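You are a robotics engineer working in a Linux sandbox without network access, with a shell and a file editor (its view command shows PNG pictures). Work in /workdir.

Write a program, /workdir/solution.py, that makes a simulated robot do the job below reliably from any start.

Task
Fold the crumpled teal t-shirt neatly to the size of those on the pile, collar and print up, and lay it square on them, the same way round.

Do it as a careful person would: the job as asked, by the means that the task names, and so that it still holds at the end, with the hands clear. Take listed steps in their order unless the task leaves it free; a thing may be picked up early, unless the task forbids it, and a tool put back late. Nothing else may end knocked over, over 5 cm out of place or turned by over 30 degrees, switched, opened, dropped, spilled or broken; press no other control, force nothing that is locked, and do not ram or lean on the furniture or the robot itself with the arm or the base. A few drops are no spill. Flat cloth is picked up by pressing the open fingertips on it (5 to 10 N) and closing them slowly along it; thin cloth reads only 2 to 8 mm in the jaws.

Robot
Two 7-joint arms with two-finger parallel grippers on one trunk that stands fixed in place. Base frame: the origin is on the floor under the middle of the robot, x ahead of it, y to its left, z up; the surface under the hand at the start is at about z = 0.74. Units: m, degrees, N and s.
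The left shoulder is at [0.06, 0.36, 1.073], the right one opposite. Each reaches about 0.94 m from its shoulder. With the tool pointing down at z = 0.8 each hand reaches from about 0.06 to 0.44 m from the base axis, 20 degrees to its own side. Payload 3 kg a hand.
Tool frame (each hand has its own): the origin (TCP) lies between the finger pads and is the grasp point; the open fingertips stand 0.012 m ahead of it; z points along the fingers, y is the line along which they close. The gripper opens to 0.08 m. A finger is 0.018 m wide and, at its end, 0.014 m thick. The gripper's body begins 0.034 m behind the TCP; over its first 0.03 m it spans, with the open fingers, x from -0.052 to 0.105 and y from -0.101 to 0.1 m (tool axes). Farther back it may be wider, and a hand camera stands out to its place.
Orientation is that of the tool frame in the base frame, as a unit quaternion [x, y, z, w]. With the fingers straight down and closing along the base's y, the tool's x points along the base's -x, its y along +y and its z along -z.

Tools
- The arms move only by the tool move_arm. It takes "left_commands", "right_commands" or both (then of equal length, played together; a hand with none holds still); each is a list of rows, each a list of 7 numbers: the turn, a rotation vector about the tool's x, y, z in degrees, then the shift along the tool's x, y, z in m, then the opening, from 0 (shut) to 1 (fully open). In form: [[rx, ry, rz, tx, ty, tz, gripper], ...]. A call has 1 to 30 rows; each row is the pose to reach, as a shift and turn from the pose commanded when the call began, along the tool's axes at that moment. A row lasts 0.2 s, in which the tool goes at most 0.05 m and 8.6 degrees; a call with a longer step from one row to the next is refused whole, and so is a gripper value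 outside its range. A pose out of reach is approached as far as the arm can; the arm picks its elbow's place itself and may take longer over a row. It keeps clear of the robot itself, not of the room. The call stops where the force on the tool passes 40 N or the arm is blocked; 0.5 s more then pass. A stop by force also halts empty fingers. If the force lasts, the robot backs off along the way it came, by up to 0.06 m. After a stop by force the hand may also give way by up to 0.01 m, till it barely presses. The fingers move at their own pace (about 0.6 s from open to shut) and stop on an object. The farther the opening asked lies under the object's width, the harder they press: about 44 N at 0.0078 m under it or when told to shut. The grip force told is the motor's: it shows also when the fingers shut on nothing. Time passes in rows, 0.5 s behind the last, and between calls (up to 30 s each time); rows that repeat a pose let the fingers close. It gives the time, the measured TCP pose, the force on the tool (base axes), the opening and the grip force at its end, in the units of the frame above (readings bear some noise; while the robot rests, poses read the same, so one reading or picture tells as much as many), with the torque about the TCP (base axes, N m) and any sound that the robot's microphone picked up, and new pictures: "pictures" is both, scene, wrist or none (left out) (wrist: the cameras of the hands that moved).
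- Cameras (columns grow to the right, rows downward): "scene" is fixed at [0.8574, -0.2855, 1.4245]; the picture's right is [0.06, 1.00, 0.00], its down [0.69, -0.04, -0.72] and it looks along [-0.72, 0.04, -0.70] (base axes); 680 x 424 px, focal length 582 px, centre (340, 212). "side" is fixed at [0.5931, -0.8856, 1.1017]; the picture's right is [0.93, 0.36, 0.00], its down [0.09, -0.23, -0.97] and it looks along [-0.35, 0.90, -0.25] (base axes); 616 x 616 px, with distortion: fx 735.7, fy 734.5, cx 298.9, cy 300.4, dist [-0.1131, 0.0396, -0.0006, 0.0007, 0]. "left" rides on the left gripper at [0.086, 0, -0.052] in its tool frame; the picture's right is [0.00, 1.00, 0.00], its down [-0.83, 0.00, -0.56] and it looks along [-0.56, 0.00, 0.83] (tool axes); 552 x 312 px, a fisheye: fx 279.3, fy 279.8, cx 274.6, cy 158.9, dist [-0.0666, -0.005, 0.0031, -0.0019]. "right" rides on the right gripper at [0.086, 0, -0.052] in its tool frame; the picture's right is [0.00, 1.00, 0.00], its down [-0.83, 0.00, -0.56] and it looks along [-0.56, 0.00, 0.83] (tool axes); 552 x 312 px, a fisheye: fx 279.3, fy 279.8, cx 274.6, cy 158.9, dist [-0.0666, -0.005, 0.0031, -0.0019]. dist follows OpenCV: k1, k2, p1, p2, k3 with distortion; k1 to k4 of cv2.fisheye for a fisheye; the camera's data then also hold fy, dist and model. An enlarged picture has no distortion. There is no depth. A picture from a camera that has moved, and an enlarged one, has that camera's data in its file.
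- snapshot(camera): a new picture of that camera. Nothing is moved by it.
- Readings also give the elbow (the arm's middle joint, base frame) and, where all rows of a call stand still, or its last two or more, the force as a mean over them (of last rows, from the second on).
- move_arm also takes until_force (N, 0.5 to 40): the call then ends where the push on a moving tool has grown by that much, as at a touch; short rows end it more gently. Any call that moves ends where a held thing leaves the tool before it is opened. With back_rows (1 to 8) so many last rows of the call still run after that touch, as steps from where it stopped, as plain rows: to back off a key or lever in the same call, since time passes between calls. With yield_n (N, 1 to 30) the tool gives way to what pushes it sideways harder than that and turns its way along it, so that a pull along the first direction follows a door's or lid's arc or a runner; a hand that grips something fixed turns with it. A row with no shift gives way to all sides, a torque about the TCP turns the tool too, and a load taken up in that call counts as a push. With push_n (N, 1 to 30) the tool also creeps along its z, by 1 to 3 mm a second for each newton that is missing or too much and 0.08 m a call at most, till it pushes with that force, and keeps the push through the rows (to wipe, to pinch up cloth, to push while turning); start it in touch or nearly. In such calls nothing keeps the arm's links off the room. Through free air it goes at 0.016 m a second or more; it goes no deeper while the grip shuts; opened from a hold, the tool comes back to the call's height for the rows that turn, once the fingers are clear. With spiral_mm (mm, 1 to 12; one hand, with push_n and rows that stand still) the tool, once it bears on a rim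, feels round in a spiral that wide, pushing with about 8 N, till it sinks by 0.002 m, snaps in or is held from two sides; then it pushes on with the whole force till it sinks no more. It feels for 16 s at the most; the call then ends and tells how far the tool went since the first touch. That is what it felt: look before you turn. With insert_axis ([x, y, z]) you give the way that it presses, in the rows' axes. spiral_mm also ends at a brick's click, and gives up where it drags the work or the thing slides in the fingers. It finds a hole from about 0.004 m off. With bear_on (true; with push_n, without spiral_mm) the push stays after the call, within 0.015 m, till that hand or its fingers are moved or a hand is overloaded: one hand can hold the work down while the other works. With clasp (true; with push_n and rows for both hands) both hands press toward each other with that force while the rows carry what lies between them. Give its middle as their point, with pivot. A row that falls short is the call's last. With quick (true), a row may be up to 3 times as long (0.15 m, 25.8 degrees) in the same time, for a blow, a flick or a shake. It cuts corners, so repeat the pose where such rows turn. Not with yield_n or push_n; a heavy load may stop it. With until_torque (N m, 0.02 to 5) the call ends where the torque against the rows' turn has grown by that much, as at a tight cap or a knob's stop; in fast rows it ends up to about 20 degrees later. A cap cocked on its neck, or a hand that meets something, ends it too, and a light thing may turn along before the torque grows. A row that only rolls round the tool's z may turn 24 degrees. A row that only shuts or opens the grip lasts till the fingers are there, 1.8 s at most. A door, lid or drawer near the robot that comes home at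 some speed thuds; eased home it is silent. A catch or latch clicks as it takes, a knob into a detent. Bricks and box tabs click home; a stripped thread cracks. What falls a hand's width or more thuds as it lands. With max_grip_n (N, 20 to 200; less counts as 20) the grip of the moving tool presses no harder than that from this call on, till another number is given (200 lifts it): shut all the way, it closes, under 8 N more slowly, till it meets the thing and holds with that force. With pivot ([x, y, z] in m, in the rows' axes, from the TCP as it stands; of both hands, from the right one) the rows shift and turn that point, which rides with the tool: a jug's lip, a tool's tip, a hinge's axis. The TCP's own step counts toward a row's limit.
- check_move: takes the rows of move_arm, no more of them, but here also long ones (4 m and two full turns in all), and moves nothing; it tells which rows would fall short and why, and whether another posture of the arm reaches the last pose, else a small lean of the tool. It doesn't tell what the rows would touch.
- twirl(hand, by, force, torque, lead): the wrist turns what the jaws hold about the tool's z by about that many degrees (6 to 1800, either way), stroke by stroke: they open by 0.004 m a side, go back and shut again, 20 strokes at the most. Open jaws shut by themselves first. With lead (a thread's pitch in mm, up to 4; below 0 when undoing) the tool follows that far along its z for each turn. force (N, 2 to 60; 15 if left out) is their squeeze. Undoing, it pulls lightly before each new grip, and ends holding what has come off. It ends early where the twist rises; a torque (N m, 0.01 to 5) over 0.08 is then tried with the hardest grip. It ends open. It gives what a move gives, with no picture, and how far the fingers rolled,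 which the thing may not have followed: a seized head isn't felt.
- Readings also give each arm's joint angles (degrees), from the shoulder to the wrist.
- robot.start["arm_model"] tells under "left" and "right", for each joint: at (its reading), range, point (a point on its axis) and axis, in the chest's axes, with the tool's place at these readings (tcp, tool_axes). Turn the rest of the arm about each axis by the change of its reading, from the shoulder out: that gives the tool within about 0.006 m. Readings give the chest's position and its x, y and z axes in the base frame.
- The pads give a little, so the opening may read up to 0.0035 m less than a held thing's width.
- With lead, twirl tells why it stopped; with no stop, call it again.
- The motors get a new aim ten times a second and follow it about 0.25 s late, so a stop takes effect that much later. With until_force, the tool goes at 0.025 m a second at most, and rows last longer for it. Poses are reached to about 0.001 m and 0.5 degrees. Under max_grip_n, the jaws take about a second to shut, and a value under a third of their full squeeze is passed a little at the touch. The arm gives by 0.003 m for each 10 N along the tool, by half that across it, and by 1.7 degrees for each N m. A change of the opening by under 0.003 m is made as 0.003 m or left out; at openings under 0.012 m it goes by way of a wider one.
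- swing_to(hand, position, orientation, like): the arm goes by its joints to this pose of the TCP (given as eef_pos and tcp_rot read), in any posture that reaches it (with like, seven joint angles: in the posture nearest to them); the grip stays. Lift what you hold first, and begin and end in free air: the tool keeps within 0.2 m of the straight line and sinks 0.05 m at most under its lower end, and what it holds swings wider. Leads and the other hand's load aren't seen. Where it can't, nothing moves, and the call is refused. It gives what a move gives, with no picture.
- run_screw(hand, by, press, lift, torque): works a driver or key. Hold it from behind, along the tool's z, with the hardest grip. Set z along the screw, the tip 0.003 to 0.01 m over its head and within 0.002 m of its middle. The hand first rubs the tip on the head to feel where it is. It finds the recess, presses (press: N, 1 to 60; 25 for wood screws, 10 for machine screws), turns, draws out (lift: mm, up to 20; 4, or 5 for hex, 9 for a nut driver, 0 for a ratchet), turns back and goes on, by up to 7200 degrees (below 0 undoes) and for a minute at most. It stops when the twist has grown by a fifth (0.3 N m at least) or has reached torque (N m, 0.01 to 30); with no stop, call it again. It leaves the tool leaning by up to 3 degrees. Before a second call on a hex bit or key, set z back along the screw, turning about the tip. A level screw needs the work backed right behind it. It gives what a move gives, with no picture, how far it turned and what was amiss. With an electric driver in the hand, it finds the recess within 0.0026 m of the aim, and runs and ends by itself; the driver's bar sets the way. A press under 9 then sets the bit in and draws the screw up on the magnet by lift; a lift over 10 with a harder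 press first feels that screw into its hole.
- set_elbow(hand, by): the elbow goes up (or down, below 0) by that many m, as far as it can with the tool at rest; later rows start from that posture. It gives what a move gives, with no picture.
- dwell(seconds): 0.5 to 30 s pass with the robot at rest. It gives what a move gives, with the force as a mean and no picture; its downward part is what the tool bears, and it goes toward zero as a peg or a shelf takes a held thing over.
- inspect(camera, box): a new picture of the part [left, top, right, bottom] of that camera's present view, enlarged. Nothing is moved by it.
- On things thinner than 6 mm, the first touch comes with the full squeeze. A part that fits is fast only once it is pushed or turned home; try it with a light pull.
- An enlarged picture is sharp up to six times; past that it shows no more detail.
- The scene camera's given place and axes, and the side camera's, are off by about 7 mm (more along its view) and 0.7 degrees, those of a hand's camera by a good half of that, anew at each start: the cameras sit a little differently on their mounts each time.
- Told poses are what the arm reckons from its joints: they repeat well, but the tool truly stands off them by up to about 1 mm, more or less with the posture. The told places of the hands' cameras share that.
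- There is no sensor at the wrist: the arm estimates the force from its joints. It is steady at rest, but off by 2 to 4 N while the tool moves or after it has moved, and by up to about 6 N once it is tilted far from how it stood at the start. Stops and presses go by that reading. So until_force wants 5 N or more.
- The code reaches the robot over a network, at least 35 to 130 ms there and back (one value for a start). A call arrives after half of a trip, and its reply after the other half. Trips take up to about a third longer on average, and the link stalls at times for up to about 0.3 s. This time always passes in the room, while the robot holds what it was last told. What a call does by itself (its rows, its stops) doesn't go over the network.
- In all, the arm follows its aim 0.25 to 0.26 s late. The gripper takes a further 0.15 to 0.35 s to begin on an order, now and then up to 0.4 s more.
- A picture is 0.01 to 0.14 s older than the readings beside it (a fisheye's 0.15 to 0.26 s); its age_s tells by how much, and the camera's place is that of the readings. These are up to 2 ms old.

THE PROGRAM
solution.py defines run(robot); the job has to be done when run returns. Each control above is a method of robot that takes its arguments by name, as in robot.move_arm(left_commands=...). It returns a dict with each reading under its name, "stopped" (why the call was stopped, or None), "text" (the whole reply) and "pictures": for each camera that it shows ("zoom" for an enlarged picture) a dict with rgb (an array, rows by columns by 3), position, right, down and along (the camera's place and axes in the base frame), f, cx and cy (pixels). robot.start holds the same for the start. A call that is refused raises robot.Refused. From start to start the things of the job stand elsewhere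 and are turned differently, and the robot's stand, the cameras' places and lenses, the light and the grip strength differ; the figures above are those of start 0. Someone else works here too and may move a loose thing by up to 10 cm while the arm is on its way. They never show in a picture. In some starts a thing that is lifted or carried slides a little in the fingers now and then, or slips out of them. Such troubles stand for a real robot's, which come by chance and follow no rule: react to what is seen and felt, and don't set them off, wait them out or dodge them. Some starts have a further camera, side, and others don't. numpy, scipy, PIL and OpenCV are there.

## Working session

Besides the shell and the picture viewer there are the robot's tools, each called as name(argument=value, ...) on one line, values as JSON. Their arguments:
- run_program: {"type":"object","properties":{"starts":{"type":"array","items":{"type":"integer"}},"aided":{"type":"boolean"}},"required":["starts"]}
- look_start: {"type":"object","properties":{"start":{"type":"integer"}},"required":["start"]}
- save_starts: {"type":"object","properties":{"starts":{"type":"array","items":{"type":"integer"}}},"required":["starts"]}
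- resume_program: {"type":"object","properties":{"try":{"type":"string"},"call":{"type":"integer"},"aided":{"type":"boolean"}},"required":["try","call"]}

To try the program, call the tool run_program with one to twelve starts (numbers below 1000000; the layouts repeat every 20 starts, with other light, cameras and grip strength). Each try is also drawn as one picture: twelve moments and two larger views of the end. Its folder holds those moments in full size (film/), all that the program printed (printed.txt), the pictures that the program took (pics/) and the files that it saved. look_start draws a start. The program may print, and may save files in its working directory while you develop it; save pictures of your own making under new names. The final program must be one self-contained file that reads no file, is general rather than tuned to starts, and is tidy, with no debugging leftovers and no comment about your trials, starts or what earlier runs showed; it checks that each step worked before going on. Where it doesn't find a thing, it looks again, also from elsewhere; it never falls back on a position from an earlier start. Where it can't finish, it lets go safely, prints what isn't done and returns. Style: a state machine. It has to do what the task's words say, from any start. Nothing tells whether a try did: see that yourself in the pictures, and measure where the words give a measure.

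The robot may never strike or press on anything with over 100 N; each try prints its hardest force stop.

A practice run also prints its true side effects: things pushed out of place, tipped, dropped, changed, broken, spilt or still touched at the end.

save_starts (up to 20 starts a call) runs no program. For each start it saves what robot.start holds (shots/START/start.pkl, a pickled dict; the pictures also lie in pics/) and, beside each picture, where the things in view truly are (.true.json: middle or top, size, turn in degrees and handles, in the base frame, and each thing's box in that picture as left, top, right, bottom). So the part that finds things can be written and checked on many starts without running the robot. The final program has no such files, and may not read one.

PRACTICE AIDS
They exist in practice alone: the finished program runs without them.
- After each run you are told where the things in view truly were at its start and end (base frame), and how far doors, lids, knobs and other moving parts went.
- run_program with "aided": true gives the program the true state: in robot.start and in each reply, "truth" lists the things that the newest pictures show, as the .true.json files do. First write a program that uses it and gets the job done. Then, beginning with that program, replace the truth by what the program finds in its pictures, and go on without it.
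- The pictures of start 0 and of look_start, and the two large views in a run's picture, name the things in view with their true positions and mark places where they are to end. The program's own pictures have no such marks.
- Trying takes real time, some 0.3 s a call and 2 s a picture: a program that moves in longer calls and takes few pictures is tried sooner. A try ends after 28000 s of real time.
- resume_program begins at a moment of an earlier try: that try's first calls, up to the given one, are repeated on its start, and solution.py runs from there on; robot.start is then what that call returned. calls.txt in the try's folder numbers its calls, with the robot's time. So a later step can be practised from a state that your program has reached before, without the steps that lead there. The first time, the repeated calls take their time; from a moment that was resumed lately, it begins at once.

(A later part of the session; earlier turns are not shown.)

```bash
cd /workdir; python3 -c "
import json,glob
for i in range(20):
    T={}
    for f in glob.glob(f'shots/{i}/pics/*.true.json'):
        for t in json.load(open(f))['things']:
            t.pop('box',0); T[t['name']]=t
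    print(i)
    for t in T.values():
        t.pop('corners',0)
        print('  ',*t.values())
"
```

```text
0
   teal t-shirt [0.447, -0.359, 0.772] 0.851 [[0.526, -0.354, 0.741], [0.454, -0.363, 0.741], [0.398, -0.261, 0.741], [0.502, -0.436, 0.741]] 0.2 [0.363, -0.337, 0.745]
   washing tub [0.595, -0.02, 0.775] [0.285, 0.215, 0.07] 17.0 0 [0.74, 0.81]
1
   teal t-shirt [0.447, -0.359, 0.772] 0.851 [[0.526, -0.354, 0.741], [0.454, -0.363, 0.741], [0.398, -0.261, 0.741], [0.502, -0.436, 0.741]] 0.2 [0.363, -0.337, 0.745]
   washing tub [0.61, -0.013, 0.775] [0.285, 0.215, 0.07] -6.0 0 [0.74, 0.81]
   folded t-shirt [0.428, -0.761, 0.756] [0.189, 0.229, 0.021] -88.0 0 [0.744, 0.768]
   pile board [0.421, -0.763, 0.743] [0.22, 0.27, 0.006] -87.0 0 [0.74, 0.746]
2
   teal t-shirt [0.447, -0.259, 0.772] 0.851 [[0.526, -0.254, 0.741], [0.454, -0.263, 0.741], [0.398, -0.161, 0.741], [0.502, -0.336, 0.741]] 0.2 [0.363, -0.237, 0.745]
   folded t-shirt [0.473, -0.676, 0.756] [0.189, 0.229, 0.021] -93.0 0 [0.744, 0.768]
   pile board [0.468, -0.673, 0.743] [0.22, 0.27, 0.006] -92.0 0 [0.74, 0.746]
   washing tub [0.636, 0.079, 0.775] [0.285, 0.215, 0.07] -14.0 0 [0.74, 0.81]
3
   teal t-shirt [0.497, -0.359, 0.772] 0.851 [[0.576, -0.354, 0.741], [0.504, -0.363, 0.741], [0.448, -0.261, 0.741], [0.552, -0.436, 0.741]] 0.2 [0.413, -0.337, 0.745]
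   folded t-shirt [0.481, -0.754, 0.756] [0.189, 0.229, 0.021] -116.0 0 [0.744, 0.768]
   pile board [0.478, -0.757, 0.743] [0.22, 0.27, 0.006] -115.0 0 [0.74, 0.746]
   washing tub [0.667, -0.022, 0.775] [0.285, 0.215, 0.07] 6.0 0 [0.74, 0.81]
4
   teal t-shirt [0.447, -0.359, 0.772] 0.851 [[0.526, -0.354, 0.741], [0.454, -0.363, 0.741], [0.398, -0.261, 0.741], [0.502, -0.436, 0.741]] 0.2 [0.363, -0.337, 0.745]
   washing tub [0.626, -0.029, 0.775] [0.285, 0.215, 0.07] 18.0 0 [0.74, 0.81]
   folded t-shirt [0.473, -0.751, 0.777] [0.189, 0.229, 0.021] -96.0 0 [0.767, 0.788]
5
   teal t-shirt [0.497, -0.409, 0.772] 0.851 [[0.576, -0.404, 0.741], [0.504, -0.413, 0.741], [0.448, -0.311, 0.741], [0.552, -0.486, 0.741]] 0.2 [0.413, -0.387, 0.745]
   folded t-shirt [0.564, -0.808, 0.756] [0.189, 0.229, 0.021] -92.0 0 [0.744, 0.768]
6
   teal t-shirt [0.547, -0.409, 0.772] 0.851 [[0.626, -0.404, 0.741], [0.554, -0.413, 0.741], [0.498, -0.311, 0.741], [0.602, -0.486, 0.741]] 0.2 [0.463, -0.387, 0.745]
   washing tub [0.744, -0.051, 0.775] [0.285, 0.215, 0.07] -9.0 0 [0.74, 0.81]
7
   teal t-shirt [0.497, -0.309, 0.772] 0.851 [[0.576, -0.304, 0.741], [0.504, -0.313, 0.741], [0.448, -0.211, 0.741], [0.552, -0.386, 0.741]] 0.2 [0.413, -0.287, 0.745]
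   folded t-shirt [0.529, -0.685, 0.756] [0.189, 0.229, 0.021] -83.0 0 [0.744, 0.768]
   pile board [0.523, -0.691, 0.743] [0.22, 0.27, 0.006] -82.0 0 [0.74, 0.746]
   washing tub [0.652, 0.052, 0.775] [0.285, 0.215, 0.07] -9.0 0 [0.74, 0.81]
8
   teal t-shirt [0.453, -0.291, 0.772] 0.851 [[0.374, -0.295, 0.741], [0.446, -0.286, 0.741], [0.503, -0.389, 0.741], [0.398, -0.214, 0.741]] 0.2 [0.537, -0.313, 0.745]
   folded t-shirt [0.483, -0.699, 0.756] [0.189, 0.229, 0.021] -61.0 0 [0.744, 0.768]
   pile board [0.479, -0.698, 0.743] [0.22, 0.27, 0.006] -60.0 0 [0.74, 0.746]
   washing tub [0.613, 0.027, 0.775] [0.285, 0.215, 0.07] -6.0 0 [0.74, 0.81]
9
   teal t-shirt [0.447, -0.309, 0.772] 0.851 [[0.526, -0.304, 0.741], [0.454, -0.313, 0.741], [0.398, -0.211, 0.741], [0.502, -0.386, 0.741]] 0.2 [0.363, -0.287, 0.745]
   washing tub [0.616, 0.018, 0.775] [0.285, 0.215, 0.07] 17.0 0 [0.74, 0.81]
   folded t-shirt [0.509, -0.729, 0.756] [0.189, 0.229, 0.021] -69.0 0 [0.744, 0.768]
   pile board [0.505, -0.73, 0.743] [0.22, 0.27, 0.006] -68.0 0 [0.74, 0.746]
10
   teal t-shirt [0.447, -0.359, 0.772] 0.851 [[0.526, -0.354, 0.741], [0.454, -0.363, 0.741], [0.398, -0.261, 0.741], [0.502, -0.436, 0.741]] 0.2 [0.363, -0.337, 0.745]
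   washing tub [0.579, 0.005, 0.775] [0.285, 0.215, 0.07] 4.0 0 [0.74, 0.81]
   folded t-shirt [0.475, -0.755, 0.756] [0.189, 0.229, 0.021] -78.0 0 [0.744, 0.768]
   pile board [0.47, -0.762, 0.743] [0.22, 0.27, 0.006] -76.0 0 [0.74, 0.746]
11
   teal t-shirt [0.447, -0.309, 0.772] 0.851 [[0.526, -0.305, 0.741], [0.454, -0.314, 0.741], [0.398, -0.211, 0.741], [0.502, -0.386, 0.741]] 0.2 [0.363, -0.287, 0.745]
   washing tub [0.674, 0.038, 0.775] [0.285, 0.215, 0.07] 4.0 0 [0.74, 0.81]
   folded t-shirt [0.511, -0.73, 0.756] [0.189, 0.229, 0.021] -90.0 0 [0.744, 0.768]
   pile board [0.506, -0.731, 0.743] [0.22, 0.27, 0.006] -89.0 0 [0.74, 0.746]
12
   teal t-shirt [0.503, -0.391, 0.772] 0.851 [[0.424, -0.395, 0.741], [0.496, -0.386, 0.741], [0.553, -0.489, 0.741], [0.448, -0.314, 0.741]] 0.2 [0.587, -0.413, 0.745]
   washing tub [0.651, -0.058, 0.775] [0.285, 0.215, 0.07] -6.0 0 [0.74, 0.81]
13
   teal t-shirt [0.453, -0.391, 0.772] 0.851 [[0.374, -0.395, 0.741], [0.446, -0.386, 0.741], [0.503, -0.489, 0.741], [0.398, -0.314, 0.741]] 0.2 [0.537, -0.413, 0.745]
   washing tub [0.668, -0.054, 0.775] [0.285, 0.215, 0.07] 8.0 0 [0.74, 0.81]
14
   teal t-shirt [0.453, -0.391, 0.772] 0.851 [[0.374, -0.395, 0.741], [0.446, -0.386, 0.741], [0.503, -0.489, 0.741], [0.398, -0.314, 0.741]] 0.2 [0.537, -0.413, 0.745]
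   washing tub [0.622, -0.07, 0.775] [0.285, 0.215, 0.07] -12.0 0 [0.74, 0.81]
15
   teal t-shirt [0.447, -0.309, 0.772] 0.851 [[0.526, -0.304, 0.741], [0.454, -0.313, 0.741], [0.398, -0.211, 0.741], [0.502, -0.386, 0.741]] 0.2 [0.363, -0.287, 0.745]
   washing tub [0.606, 0.033, 0.775] [0.285, 0.215, 0.07] -4.0 0 [0.74, 0.81]
   folded t-shirt [0.47, -0.697, 0.756] [0.189, 0.229, 0.021] -114.0 0 [0.744, 0.768]
   pile board [0.467, -0.698, 0.743] [0.22, 0.27, 0.006] -112.0 0 [0.74, 0.746]
16
   teal t-shirt [0.453, -0.291, 0.772] 0.851 [[0.374, -0.295, 0.741], [0.446, -0.286, 0.741], [0.503, -0.389, 0.741], [0.398, -0.214, 0.741]] 0.2 [0.537, -0.313, 0.745]
   folded t-shirt [0.477, -0.703, 0.756] [0.189, 0.229, 0.021] -89.0 0 [0.744, 0.768]
   washing tub [0.591, 0.04, 0.775] [0.285, 0.215, 0.07] 10.0 0 [0.74, 0.81]
   pile board [0.47, -0.705, 0.743] [0.22, 0.27, 0.006] -87.0 0 [0.74, 0.746]
17
   teal t-shirt [0.447, -0.359, 0.772] 0.851 [[0.526, -0.354, 0.741], [0.454, -0.363, 0.741], [0.398, -0.261, 0.741], [0.502, -0.436, 0.741]] 0.2 [0.363, -0.337, 0.745]
   washing tub [0.65, -0.012, 0.775] [0.285, 0.215, 0.07] 6.0 0 [0.74, 0.81]
   folded t-shirt [0.47, -0.764, 0.756] [0.189, 0.229, 0.021] -85.0 0 [0.744, 0.768]
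   pile board [0.463, -0.768, 0.743] [0.22, 0.27, 0.006] -84.0 0 [0.74, 0.746]
18
   teal t-shirt [0.453, -0.341, 0.772] 0.851 [[0.374, -0.345, 0.741], [0.446, -0.336, 0.741], [0.503, -0.439, 0.741], [0.398, -0.264, 0.741]] 0.2 [0.537, -0.363, 0.745]
   washing tub [0.634, -0.004, 0.775] [0.285, 0.215, 0.07] 10.0 0 [0.74, 0.81]
   folded t-shirt [0.471, -0.748, 0.756] [0.189, 0.229, 0.021] -95.0 0 [0.744, 0.768]
   pile board [0.466, -0.744, 0.743] [0.22, 0.27, 0.006] -94.0 0 [0.74, 0.746]
19
   teal t-shirt [0.503, -0.441, 0.772] 0.851 [[0.424, -0.445, 0.741], [0.496, -0.436, 0.741], [0.553, -0.539, 0.741], [0.448, -0.364, 0.741]] 0.2 [0.587, -0.463, 0.745]
   washing tub [0.672, -0.119, 0.775] [0.285, 0.215, 0.07] 9.0 0 [0.74, 0.81]
```

```bash
cd /workdir; cat > dev/base0.py <<'E'
import time, pickle
import numpy as np, cv2
from scipy.spatial.transform import Rotation as Rot, Slerp

TABLE = 0.74
DOWN = Rot.from_quat([0, 1, 0, 0])
HANDS = ("left", "right")

def ori(yaw=0.0, pitch=0.0, roll=0.0):
    """pitch>0: fingers lean forward (away from the camera side)"""
    return Rot.from_euler("ZYX", [yaw, -pitch, roll], degrees=True) * DOWN

class Rig:
    def __init__(self, robot):
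        self.robot = robot
        self.n = 0
        self.last = robot.start
        self.pos, self.rot, self.grip = {}, {}, {}
        for h in HANDS:
            self.sync(h)
            w = self.last[h + "_width"]
            self.grip[h] = 0.0 if self.last[h + "_grasp_force"] > 5 else min(1.0, w / 0.08)
        self.t0 = time.time()
    def sync(self, h):
        self.pos[h] = np.array(self.last[h + "_eef_pos"], float)
        self.rot[h] = Rot.from_quat(self.last[h + "_tcp_rot"])
    def call(self, name, **kw):
        t = time.time()
        r = getattr(self.robot, name)(**kw)
        self.n += 1
        if "time_s" in r: self.last = r
        L = self.last
        print(f"[{self.n}] {name} real {time.time()-t:.1f} sim {L['time_s']} stop={r.get('stopped')}",
              *[f"{h[0]}:{L[h+'_eef_pos']} F{L[h+'_force']} w{L[h+'_width']}" for h in HANDS], flush=True)
        for th in r.get("truth", []) or []:
            if "own_corners" in th: print("    ", {k: v for k, v in th.items() if k in ("own_corners", "neck", "lies_open", "top_z")}); break
        if r.get("pictures"):
            pickle.dump({k: v for k, v in r.items()}, open(f"r{self.n:03d}.pkl", "wb"))
        return r
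    def play(self, tracks, **opt):
        n = max(len(t) for t in tracks.values())
        pics = opt.pop("pictures", None)
        for i in range(0, n, 30):
            kw = dict(opt); ends = {}
            for h, t in tracks.items():
                t = (t + [t[-1]] * n)[:n][i:i + 30]
                inv = self.rot[h].inv()
                kw[h + "_commands"] = [[*map(float, (inv * r).as_rotvec(degrees=True)), *map(float, inv.apply(p - self.pos[h])), float(g)] for p, r, g in t]
                ends[h] = t[-1]
            if pics and i + 30 >= n: kw["pictures"] = pics
            r = self.call("move_arm", **kw)
            for h, (p, ro, g) in ends.items():
                self.grip[h] = g
                if r["stopped"] or "push_n" in opt or np.linalg.norm(p - r[h + "_eef_pos"]) > 0.01: self.sync(h)
                else: self.pos[h], self.rot[h] = np.array(p), ro
            if r["stopped"]:
                print(r["text"]); break
        return r
    def track(self, h, pts, step=0.045, turn=8.0):
        """pts: (pos, rot, grip[, rows]) with None for unchanged"""
        p0, r0, g0 = self.pos[h], self.rot[h], self.grip[h]
        out = []
        for pt in pts:
            p, r, g = (list(pt) + [None] * 3)[:3]
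            p = p0 if p is None else np.array(p, float); r = r0 if r is None else r; g = g0 if g is None else g
            d = (r0.inv() * r).as_rotvec()
            n = int(np.ceil(max(np.linalg.norm(p - p0) / step, np.degrees(np.linalg.norm(d)) / turn, 1e-6)))
            if len(pt) > 3: n = max(n, pt[3])
            for k in range(1, n + 1):
                f = k / n
                out.append((p0 + f * (p - p0), r0 * Rot.from_rotvec(d * f), g0 + f * (g - g0)))
            p0, r0, g0 = p, r, g
        return out
    def go(self, step=0.045, turn=8.0, left=None, right=None, **opt):
        tr = {h: self.track(h, w, step, turn) for h, w in (("left", left), ("right", right)) if w}
        return self.play(tr, **opt)
    def snap(self, cam):
        return self.call("snapshot", camera=cam)
E
cat > dev/e1.py <<'E'
def run(robot):
    R = Rig(robot)
    R.go(left=[([0.45,0.1,1.15],ori(-60,0))], right=[([0.50,-0.45,1.25], ori(0,-34))], pictures="both")
    r=R.call("inspect", camera="right", box=[60,60,260,260])
    print(r["text"]); print({k:v for k,v in r["pictures"]["zoom"].items() if k!="rgb"}, r["pictures"]["zoom"]["rgb"].shape)
    R.go(right=[([0.45,-0.36,0.90], ori(0,0))], pictures="wrist")
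    R.go(right=[([0.45,-0.36,0.80], ori(0,0))], step=0.03)
    r=R.go(right=[(None,None,0,4),(None,None,0,2)], pictures="both")
    print(r["text"])
    R.go(right=[([0.45,-0.36,1.30],)], left=[([0.45,0.10,1.05],ori(-90,50))], pictures="both")
    R.call("dwell", seconds=2)
    R.snap("left")
E
cat dev/base0.py dev/e1.py > solution.py
```

```text
(no output)
```

run_program(starts=[0], aided=true)

```text
start 0: the program ran to its end; ended at 24 s after 8 calls; force stops 0; side effects: child tee is still touched; picture: runs/003_start0/film.png
truly, at the start (base frame, m): teal t-shirt middle [0.447, -0.359, 0.772], its own corners (two of the hem, then the upper outer ends) [[0.526, -0.354, 0.741], [0.454, -0.363, 0.741], [0.398, -0.261, 0.741], [0.502, -0.436, 0.741]], the middle of its top edge [0.363, -0.337, 0.745], 20% lying open; washing tub middle [0.595, -0.02, 0.775], turned 17.0 degrees
truly, at the end (base frame, m): teal t-shirt middle [0.455, -0.363, 1.226], its own corners (two of the hem, then the upper outer ends) [[0.512, -0.332, 1.17], [0.466, -0.359, 1.205], [0.39, -0.325, 1.149], [0.543, -0.353, 1.067]], the middle of its top edge [0.356, -0.391, 1.172], 13% lying open; washing tub middle [0.595, -0.02, 0.775], turned 17.0 degrees
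[4] move_arm real 5.9 sim 6.1 stop=None l:[0.4494, 0.0996, 1.1497] F[0.3, -2.9, 0.3] w0.0799 r:[0.4495, -0.3597, 0.8006] F[0.3, -1.1, 0.3] w0.0799
     {'top_z': 0.828, 'own_corners': [[0.526, -0.354, 0.741], [0.454, -0.362, 0.741], [0.398, -0.261, 0.741], [0.502, -0.436, 0.741]], 'lies_open': 0.2, 'neck': [0.363, -0.337, 0.745]}
[5] move_arm real 79.5 sim 18.6 stop=None l:[0.4497, 0.0995, 1.1496] F[0.1, -3.7, 0.1] w0.0799 r:[0.4494, -0.3598, 0.8003] F[0.2, -2.0, -0.3] w0.0078
     {'top_z': 0.834, 'own_corners': [[0.527, -0.355, 0.741], [0.454, -0.361, 0.741], [0.398, -0.261, 0.741], [0.502, -0.436, 0.741]], 'lies_open': 0.19, 'neck': [0.363, -0.337, 0.745]}
time_s: 18.6
left_eef_pos: [0.4497, 0.0995, 1.1496]
left_tcp_rot: [0.499, 0.866, -0.002, 0.0]
left_force: [0.1, -3.7, 0.1]
left_mean force: [0.06, -3.7, 0.07]
left_moment: [0.39, -0.11, 0.08]
left_width: 0.0799
left_grasp_force: 0.2
left_joint angles: [36.7, -16.4, -2.7, 124.7, -0.6, 71.6, -25.6]
left_elbow: [0.054, 0.3691, 1.3989]
right_eef_pos: [0.4494, -0.3598, 0.8003]
right_tcp_rot: [0.001, 1.0, -0.001, 0.0]
right_force: [0.2, -2.0, -0.3]
right_mean force: [0.24, -2.05, -0.36]
right_moment: [0.27, 0.05, 0.11]
right_width: 0.0078
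right_grasp_force: 31.8
right_joint angles: [-6.1, 11.4, 4.9, 157.0, -5.1, 11.8, 3.8]
right_elbow: [0.203, -0.3681, 1.367]
right joints allow a turn about the tool's z of: [170.0, -260.0]
chest position: [-0.0001, 0.0001, 1.0731]
chest axes: [[1.0, 0.0, 0.0], [0.0, 1.0, 0.0], [0.0, 0.0, 1.0]]
[6] move_arm real 25.4 sim 21.7 stop=None l:[0.4499, 0.0999, 1.0504] F[-0.8, -1.5, -0.7] w0.0799 r:[0.4498, -0.3601, 1.2998] F[-1.2, -0.8, -1.6] w0.0078
     {'top_z': 1.333, 'own_corners': [[0.511, -0.333, 1.17], [0.466, -0.36, 1.205], [0.391, -0.327, 1.148], [0.54, -0.357, 1.066]], 'lies_open': 0.13, 'neck': [0.357, -0.392, 1.172]}
[7] dwell real 17.9 sim 24.3 stop=None l:[0.4499, 0.1, 1.0504] F[-0.8, -1.4, -0.6] w0.0799 r:[0.4497, -0.3602, 1.2998] F[-1.6, -1.2, -1.7] w0.0078
     {'top_z': 1.333, 'own_corners': [[0.512, -0.332, 1.17], [0.466, -0.359, 1.205], [0.39, -0.325, 1.149], [0.542, -0.354, 1.067]], 'lies_open': 0.13, 'neck': [0.356, -0.39, 1.172]}
[8] snapshot real 1.6 sim 24.3 stop=None l:[0.4499, 0.1, 1.0504] F[-0.8, -1.4, -0.6] w0.0799 r:[0.4497, -0.3602, 1.2998] F[-1.6, -1.2, -1.7] w0.0078
     {'top_z': 1.333, 'own_corners': [[0.512, -0.332, 1.17], [0.466, -0.359, 1.205], [0.39, -0.325, 1.149], [0.543, -0.353, 1.067]], 'lies_open': 0.13, 'neck': [0.356, -0.391, 1.172]}
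```

```bash
cd /workdir; ls -R runs/003_start0; cat runs/003_start0/printed.txt | head -40; cat runs/003_start0/calls.txt | cut -c1-200
```

```text
runs/003_start0:
calls.txt
film
film.png
pics
printed.txt
r001.pkl
r002.pkl
r003.pkl
r005.pkl
r006.pkl
r008.pkl
solution.py

runs/003_start0/film:
00_0s.png
01_0s.png
02_2s.png
03_2s.png
04_2s.png
05_19s.png
06_19s.png
07_22s.png
08_22s.png
09_22s.png
10_24s.png
11_24s.png

runs/003_start0/pics:
000_left.json
000_left.png
000_right.json
000_right.png
000_scene.json
000_scene.png
000_side.json
000_side.png
001_left.json
001_left.png
001_right.json
001_right.png
001_scene.json
001_scene.png
002_zoom.json
002_zoom.png
003_right.json
003_right.png
005_right.json
005_right.png
005_scene.json
005_scene.png
006_left.json
006_left.png
006_right.json
006_right.png
006_scene.json
006_scene.png
008_left.json
008_left.png
[1] move_arm real 5.5 sim 2.2 stop=None l:[0.4497, 0.0999, 1.1497] F[1.0, -2.6, 0.4] w0.0799 r:[0.4997, -0.4503, 1.2499] F[-0.3, -0.8, -1.8] w0.0799
     {'top_z': 0.851, 'own_corners': [[0.526, -0.354, 0.741], [0.454, -0.363, 0.741], [0.398, -0.261, 0.741], [0.502, -0.436, 0.741]], 'lies_open': 0.2, 'neck': [0.363, -0.337, 0.745]}
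[2] inspect real 1.1 sim 2.2 stop=None l:[0.4497, 0.0999, 1.1497] F[1.0, -2.6, 0.4] w0.0799 r:[0.4997, -0.4503, 1.2499] F[-0.3, -0.8, -1.8] w0.0799
     {'top_z': 0.851, 'own_corners': [[0.526, -0.354, 0.741], [0.454, -0.363, 0.741], [0.398, -0.261, 0.741], [0.502, -0.436, 0.741]], 'lies_open': 0.2, 'neck': [0.363, -0.337, 0.745]}
1.82 times; it has an f, cx and cy of its own
{'position': array([ 0.4575, -0.4507,  1.3421]), 'right': array([0.0024, 1.    , 0.001 ]), 'down': array([ 1.    , -0.0024,  0.0077]), 'along': array([ 0.0078,  0.001 , -1.    ]), 'f': 507.4, 'cx': 578.3, 'cy': 272.2, 'age_s': 0.237} (552, 552, 3)
[3] move_arm real 3.1 sim 4.7 stop=None l:[0.4493, 0.0996, 1.1497] F[0.7, -1.1, 0.1] w0.0799 r:[0.4496, -0.3599, 0.9003] F[-1.0, -0.5, 0.3] w0.0799
     {'top_z': 0.851, 'own_corners': [[0.526, -0.354, 0.741], [0.454, -0.363, 0.741], [0.398, -0.261, 0.741], [0.502, -0.436, 0.741]], 'lies_open': 0.2, 'neck': [0.363, -0.337, 0.745]}
[4] move_arm real 5.9 sim 6.1 stop=None l:[0.4494, 0.0996, 1.1497] F[0.3, -2.9, 0.3] w0.0799 r:[0.4495, -0.3597, 0.8006] F[0.3, -1.1, 0.3] w0.0799
     {'top_z': 0.828, 'own_corners': [[0.526, -0.354, 0.741], [0.454, -0.362, 0.741], [0.398, -0.261, 0.741], [0.502, -0.436, 0.741]], 'lies_open': 0.2, 'neck': [0.363, -0.337, 0.745]}
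[5] move_arm real 79.5 sim 18.6 stop=None l:[0.4497, 0.0995, 1.1496] F[0.1, -3.7, 0.1] w0.0799 r:[0.4494, -0.3598, 0.8003] F[0.2, -2.0, -0.3] w0.0078
     {'top_z': 0.834, 'own_corners': [[0.527, -0.355, 0.741], [0.454, -0.361, 0.741], [0.398, -0.261, 0.741], [0.502, -0.436, 0.741]], 'lies_open': 0.19, 'neck': [0.363, -0.337, 0.745]}
time_s: 18.6
left_eef_pos: [0.4497, 0.0995, 1.1496]
left_tcp_rot: [0.499, 0.866, -0.002, 0.0]
left_force: [0.1, -3.7, 0.1]
left_mean force: [0.06, -3.7, 0.07]
left_moment: [0.39, -0.11, 0.08]
left_width: 0.0799
left_grasp_force: 0.2
left_joint angles: [36.7, -16.4, -2.7, 124.7, -0.6, 71.6, -25.6]
left_elbow: [0.054, 0.3691, 1.3989]
right_eef_pos: [0.4494, -0.3598, 0.8003]
right_tcp_rot: [0.001, 1.0, -0.001, 0.0]
right_force: [0.2, -2.0, -0.3]
right_mean force: [0.24, -2.05, -0.36]
right_moment: [0.27, 0.05, 0.11]
right_width: 0.0078
right_grasp_force: 31.8
right_joint angles: [-6.1, 11.4, 4.9, 157.0, -5.1, 11.8, 3.8]
right_elbow: [0.203, -0.3681, 1.367]
right joints allow a turn about the tool's z of: [170.0, -260.0]
chest position: [-0.0001, 0.0001, 1.0731]
chest axes: [[1.0, 0.0, 0.0], [0.0, 1.0, 0.0], [0.0, 0.0, 1.0]]
[6] move_arm real 25.4 sim 21.7 stop=None l:[0.4499, 0.0999, 1.0504] F[-0.8, -1.5, -0.7] w0.0799 r:[0.4498, -0.3601, 1.2998] F[-1.2, -0.8, -1.6] w0.0078
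     {'top_z': 1.333, 'own_corners': [[0.511, -0.333, 1.17], [0.466, -0.36, 1.205], [0.391, -0.327, 1.148], [0.54, -0.357, 1.066]], 'lies_open': 0.13, 'neck': [0.357, -0.392, 1.172]}
[7] dwell real 17.9 sim 24.3 stop=None l:[0.4499, 0.1, 1.0504] F[-0.8, -1.4, -0.6] w0.0799 r:[0.4497, -0.3602, 1.2998] F[-1.6, -1.2, -1.7] w0.0078
     {'top_z': 1.333, 'own_corners': [[0.512, -0.332, 1.17], [0.466, -0.359, 1.205], [0.39, -0.325, 1.149], [0.542, -0.354, 1.067]], 'lies_open': 0.13, 'neck': [0.356, -0.39, 1.172]}
[8] snapshot real 1.6 sim 24.3 stop=None l:[0.4499, 0.1, 1.0504] F[-0.8, -1.4, -0.6] w0.0799 r:[0.4497, -0.3602, 1.2998] F[-1.6, -1.2, -1.7] w0.0078
     {'top_z': 1.333, 'own_corners': [[0.512, -0.332, 1.17], [0.466, -0.359, 1.205], [0.39, -0.325, 1.149], [0.543, -0.353, 1.067]], 'lies_open': 0.13, 'neck': [0.356, -0.391, 1.172]}
1 2.2 s move_arm
2 2.3 s inspect
3 4.7 s move_arm
4 6.1 s move_arm
5 18.6 s move_arm
6 21.7 s move_arm
7 24.3 s dwell
8 24.3 s snapshot
```

View /workdir/runs/003_start0/film.png

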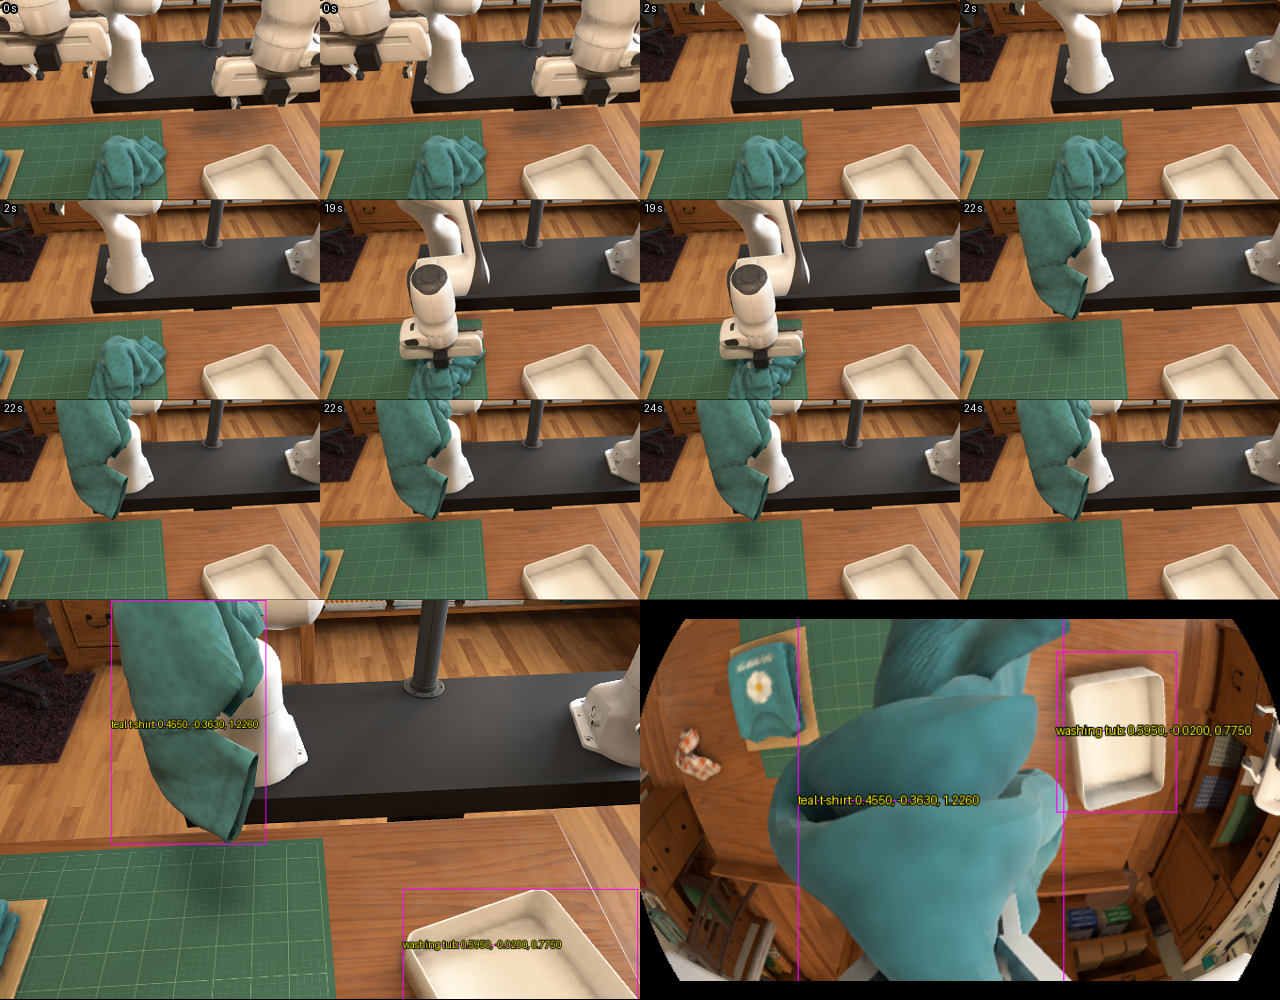

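```bash
cd /workdir; cat > dev/tile.py <<'E'
import sys, cv2, numpy as np
def tile(ims, cols, out=None, w=None):
    if w: ims=[cv2.resize(i,(w,int(i.shape[0]*w/i.shape[1])),interpolation=cv2.INTER_AREA if i.shape[1]>w else cv2.INTER_CUBIC) for i in ims]
    rows=[]
    for k in range(0,len(ims),cols):
        r=ims[k:k+cols]; H=max(i.shape[0] for i in r)
        rows.append(np.hstack([np.pad(i,((0,H-i.shape[0]+2),(0,2),(0,0))) for i in r]))
    W=max(r.shape[1] for r in rows)
    im=np.vstack([np.pad(r,((0,0),(0,W-r.shape[1]),(0,0))) for r in rows])
    if out: cv2.imwrite(out,im)
    return im
if __name__=='__main__':
    cols=int(sys.argv[1]); w=int(sys.argv[2]); ims=[]
    for f in sys.argv[3:]:
        im=cv2.imread(f); cv2.putText(im,f.split('/')[-1][:-4],(4,14),0,0.5,(255,0,255),1); ims.append(im)
    tile(ims,cols,'/workdir/dev/t.png',w or None)
E
cd runs/003_start0/pics; python3 /workdir/dev/tile.py 2 0 001_right.png 001_left.png 002_zoom.png 003_right.png 005_right.png 008_left.png
```

```text
(no output)
```

View /workdir/dev/t.png

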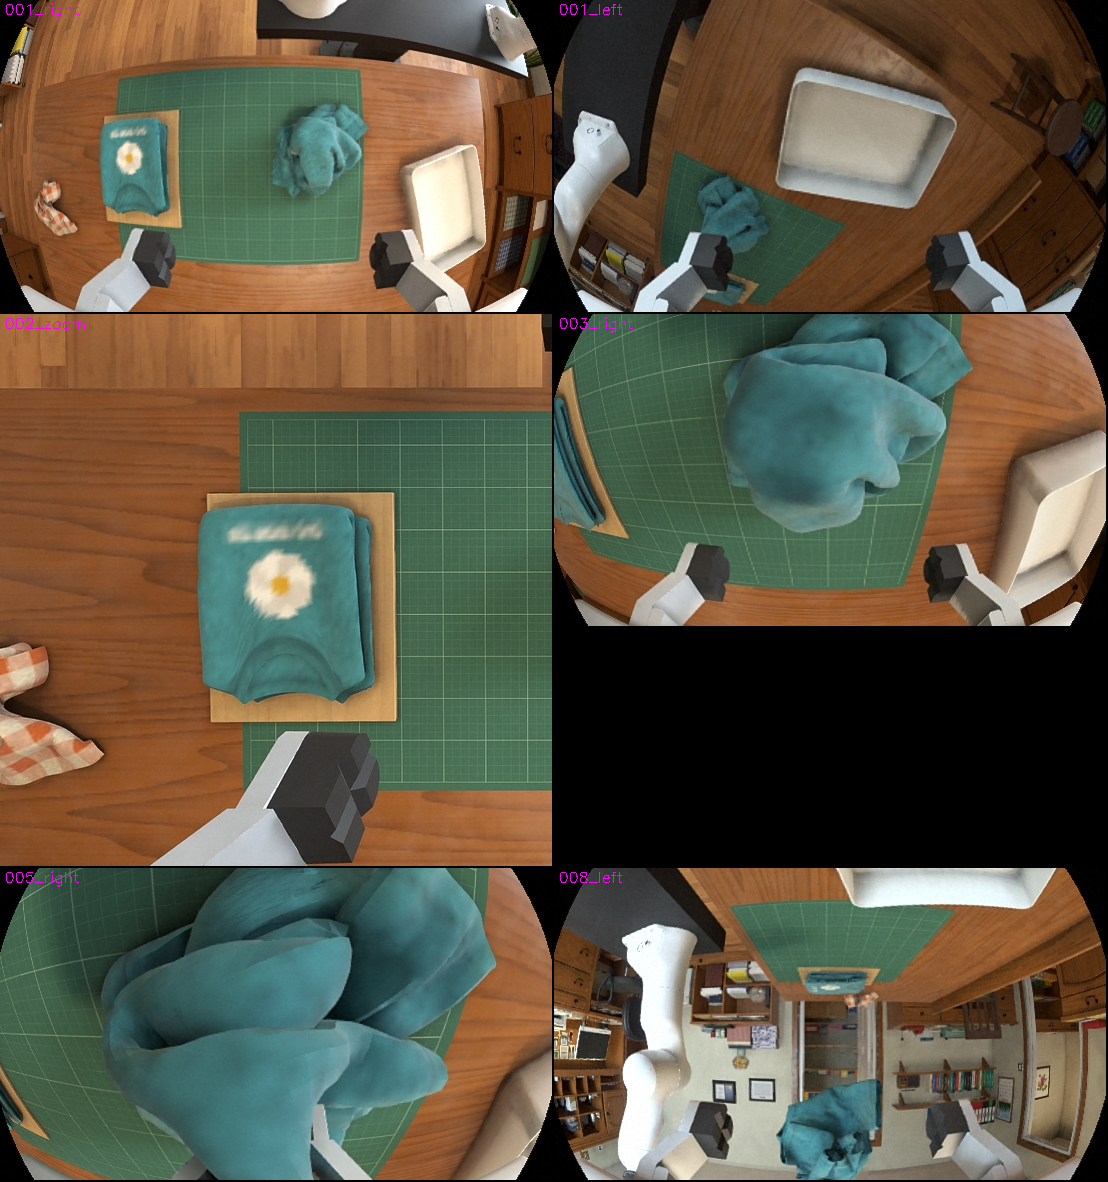

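```bash
cd /workdir; cat > dev/vis0.py <<'E'

def project(pic, P):
    d = np.asarray(P, float) - pic["position"]
    x, y, z = d @ pic["right"], d @ pic["down"], d @ pic["along"]
    if pic.get("model") == "fisheye":
        r = np.hypot(x, y) + 1e-12
        t = np.arctan2(r, z)
        k = pic["dist"]
        s = t * (1 + k[0] * t**2 + k[1] * t**4 + k[2] * t**6 + k[3] * t**8) / r
        s = np.where(t < 1.35, s, 1e6)
        a, b = x * s, y * s
    else:
        z = np.maximum(z, 1e-6)
        a, b = x / z, y / z
    return np.stack([pic["f"] * a + pic["cx"], pic.get("fy", pic["f"]) * b + pic["cy"]], -1)

X0, X1, Y0, Y1, PX = 0.15, 1.05, -1.05, 0.25, 0.002
GX, GY = np.meshgrid(np.arange(X0, X1, PX), np.arange(Y0, Y1, PX), indexing="ij")

def ortho(pic, z=TABLE + 0.003):
    uv = project(pic, np.stack([GX, GY, np.full_like(GX, z)], -1)).astype(np.float32)
    return cv2.remap(pic["rgb"], uv[..., 0], uv[..., 1], cv2.INTER_LINEAR)

def teal(rgb):
    f = cv2.GaussianBlur(rgb, (0, 0), 0.8).astype(np.float32) + 1
    r, g, b = f[..., 0], f[..., 1], f[..., 2]
    return (g > 1.15 * r) & ((b - r) / np.maximum(g - r, 1) > 0.66) & (g > 15)

def blob(mask, near):
    m = cv2.morphologyEx(mask.astype(np.uint8), cv2.MORPH_OPEN, np.ones((3, 3)))
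    n, lab, st, c = cv2.connectedComponentsWithStats(m)
    best = min((i for i in range(1, n) if st[i, 4] * PX**2 > 0.01), key=lambda i: np.hypot(X0 + c[i, 1] * PX - near[0], Y0 + c[i, 0] * PX - near[1]))
    return lab == best
E
cat > dev/e2.py <<'E'
def look(R):
    r = R.go(right=[(R.pos["right"] * [1,1,0] + [0,0,max(0.86,R.pos["right"][2])],), ([0.55,-0.40,1.36], ori(0,-28), 1.0)], pictures="wrist", step=0.14, turn=24, quick=True)
    R.call("inspect", camera="right", box=[126,5,426,305])
    o = ortho(r["pictures"]["right"])
    m = blob(teal(o), (0.5,-0.35))
    return np.stack([GX[m], GY[m]], 1)

def pinch(R, h, p, yaw, op=0.5, z=0.752):
    o = ori(yaw, 0)
    R.go(**{h: [([p[0],p[1],0.88], o, op)]}, step=0.14, turn=24, quick=True)
    R.go(**{h: [([p[0],p[1],0.775],), ([p[0],p[1],z], None, None, 2)]}, pictures="wrist")
    R.go(**{h: [([p[0],p[1],z+0.001], None, 0, 4), ([p[0],p[1],z+0.002], None, 0, 3)]})

def streak(R, L):
    p = R.pos["right"]
    R.go(right=[([p[0],p[1],0.85],), ([0.74,-0.38,0.78+L], ori(0,20))], left=[([0.45,0.15,1.10],ori(-60,95))], pictures="both")
    R.go(right=[([0.74,-0.38,0.66+L],), ([0.32,-0.38,0.78],ori(0,0)), ([0.32,-0.38,0.781],None,1.0,4), ([0.32,-0.38,0.86],)])

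def run(robot):
    R = Rig(robot)
    R.go(left=[([0.45,0.15,1.15],ori(-60,0))])
    P = look(R); c = P.mean(0)
    pinch(R, "right", c, 0, 1.0, 0.80)
    streak(R, 0.35)
    for k in range(2):
        P = look(R)
        d = np.linalg.norm(P - [0.32,-0.38], axis=1)
        tip = P[d > d.max() - 0.03].mean(0)
        print("tip", tip)
        pinch(R, "right", tip, 0, 0.5)
        streak(R, 0.56)
    look(R)
E
cat dev/base0.py dev/vis0.py dev/e2.py > solution.py; python3 - <<'E'
exec(open('/workdir/solution.py').read())
r=pickle.load(open('/workdir/runs/003_start0/r001.pkl','rb'))
o=ortho(r['pictures']['right']); m=teal(o)
cv2.imwrite('/workdir/dev/t.png',np.hstack([o[:,:,::-1],np.dstack([m*255]*3).astype(np.uint8)]))
E
```

```text
(no output)
```

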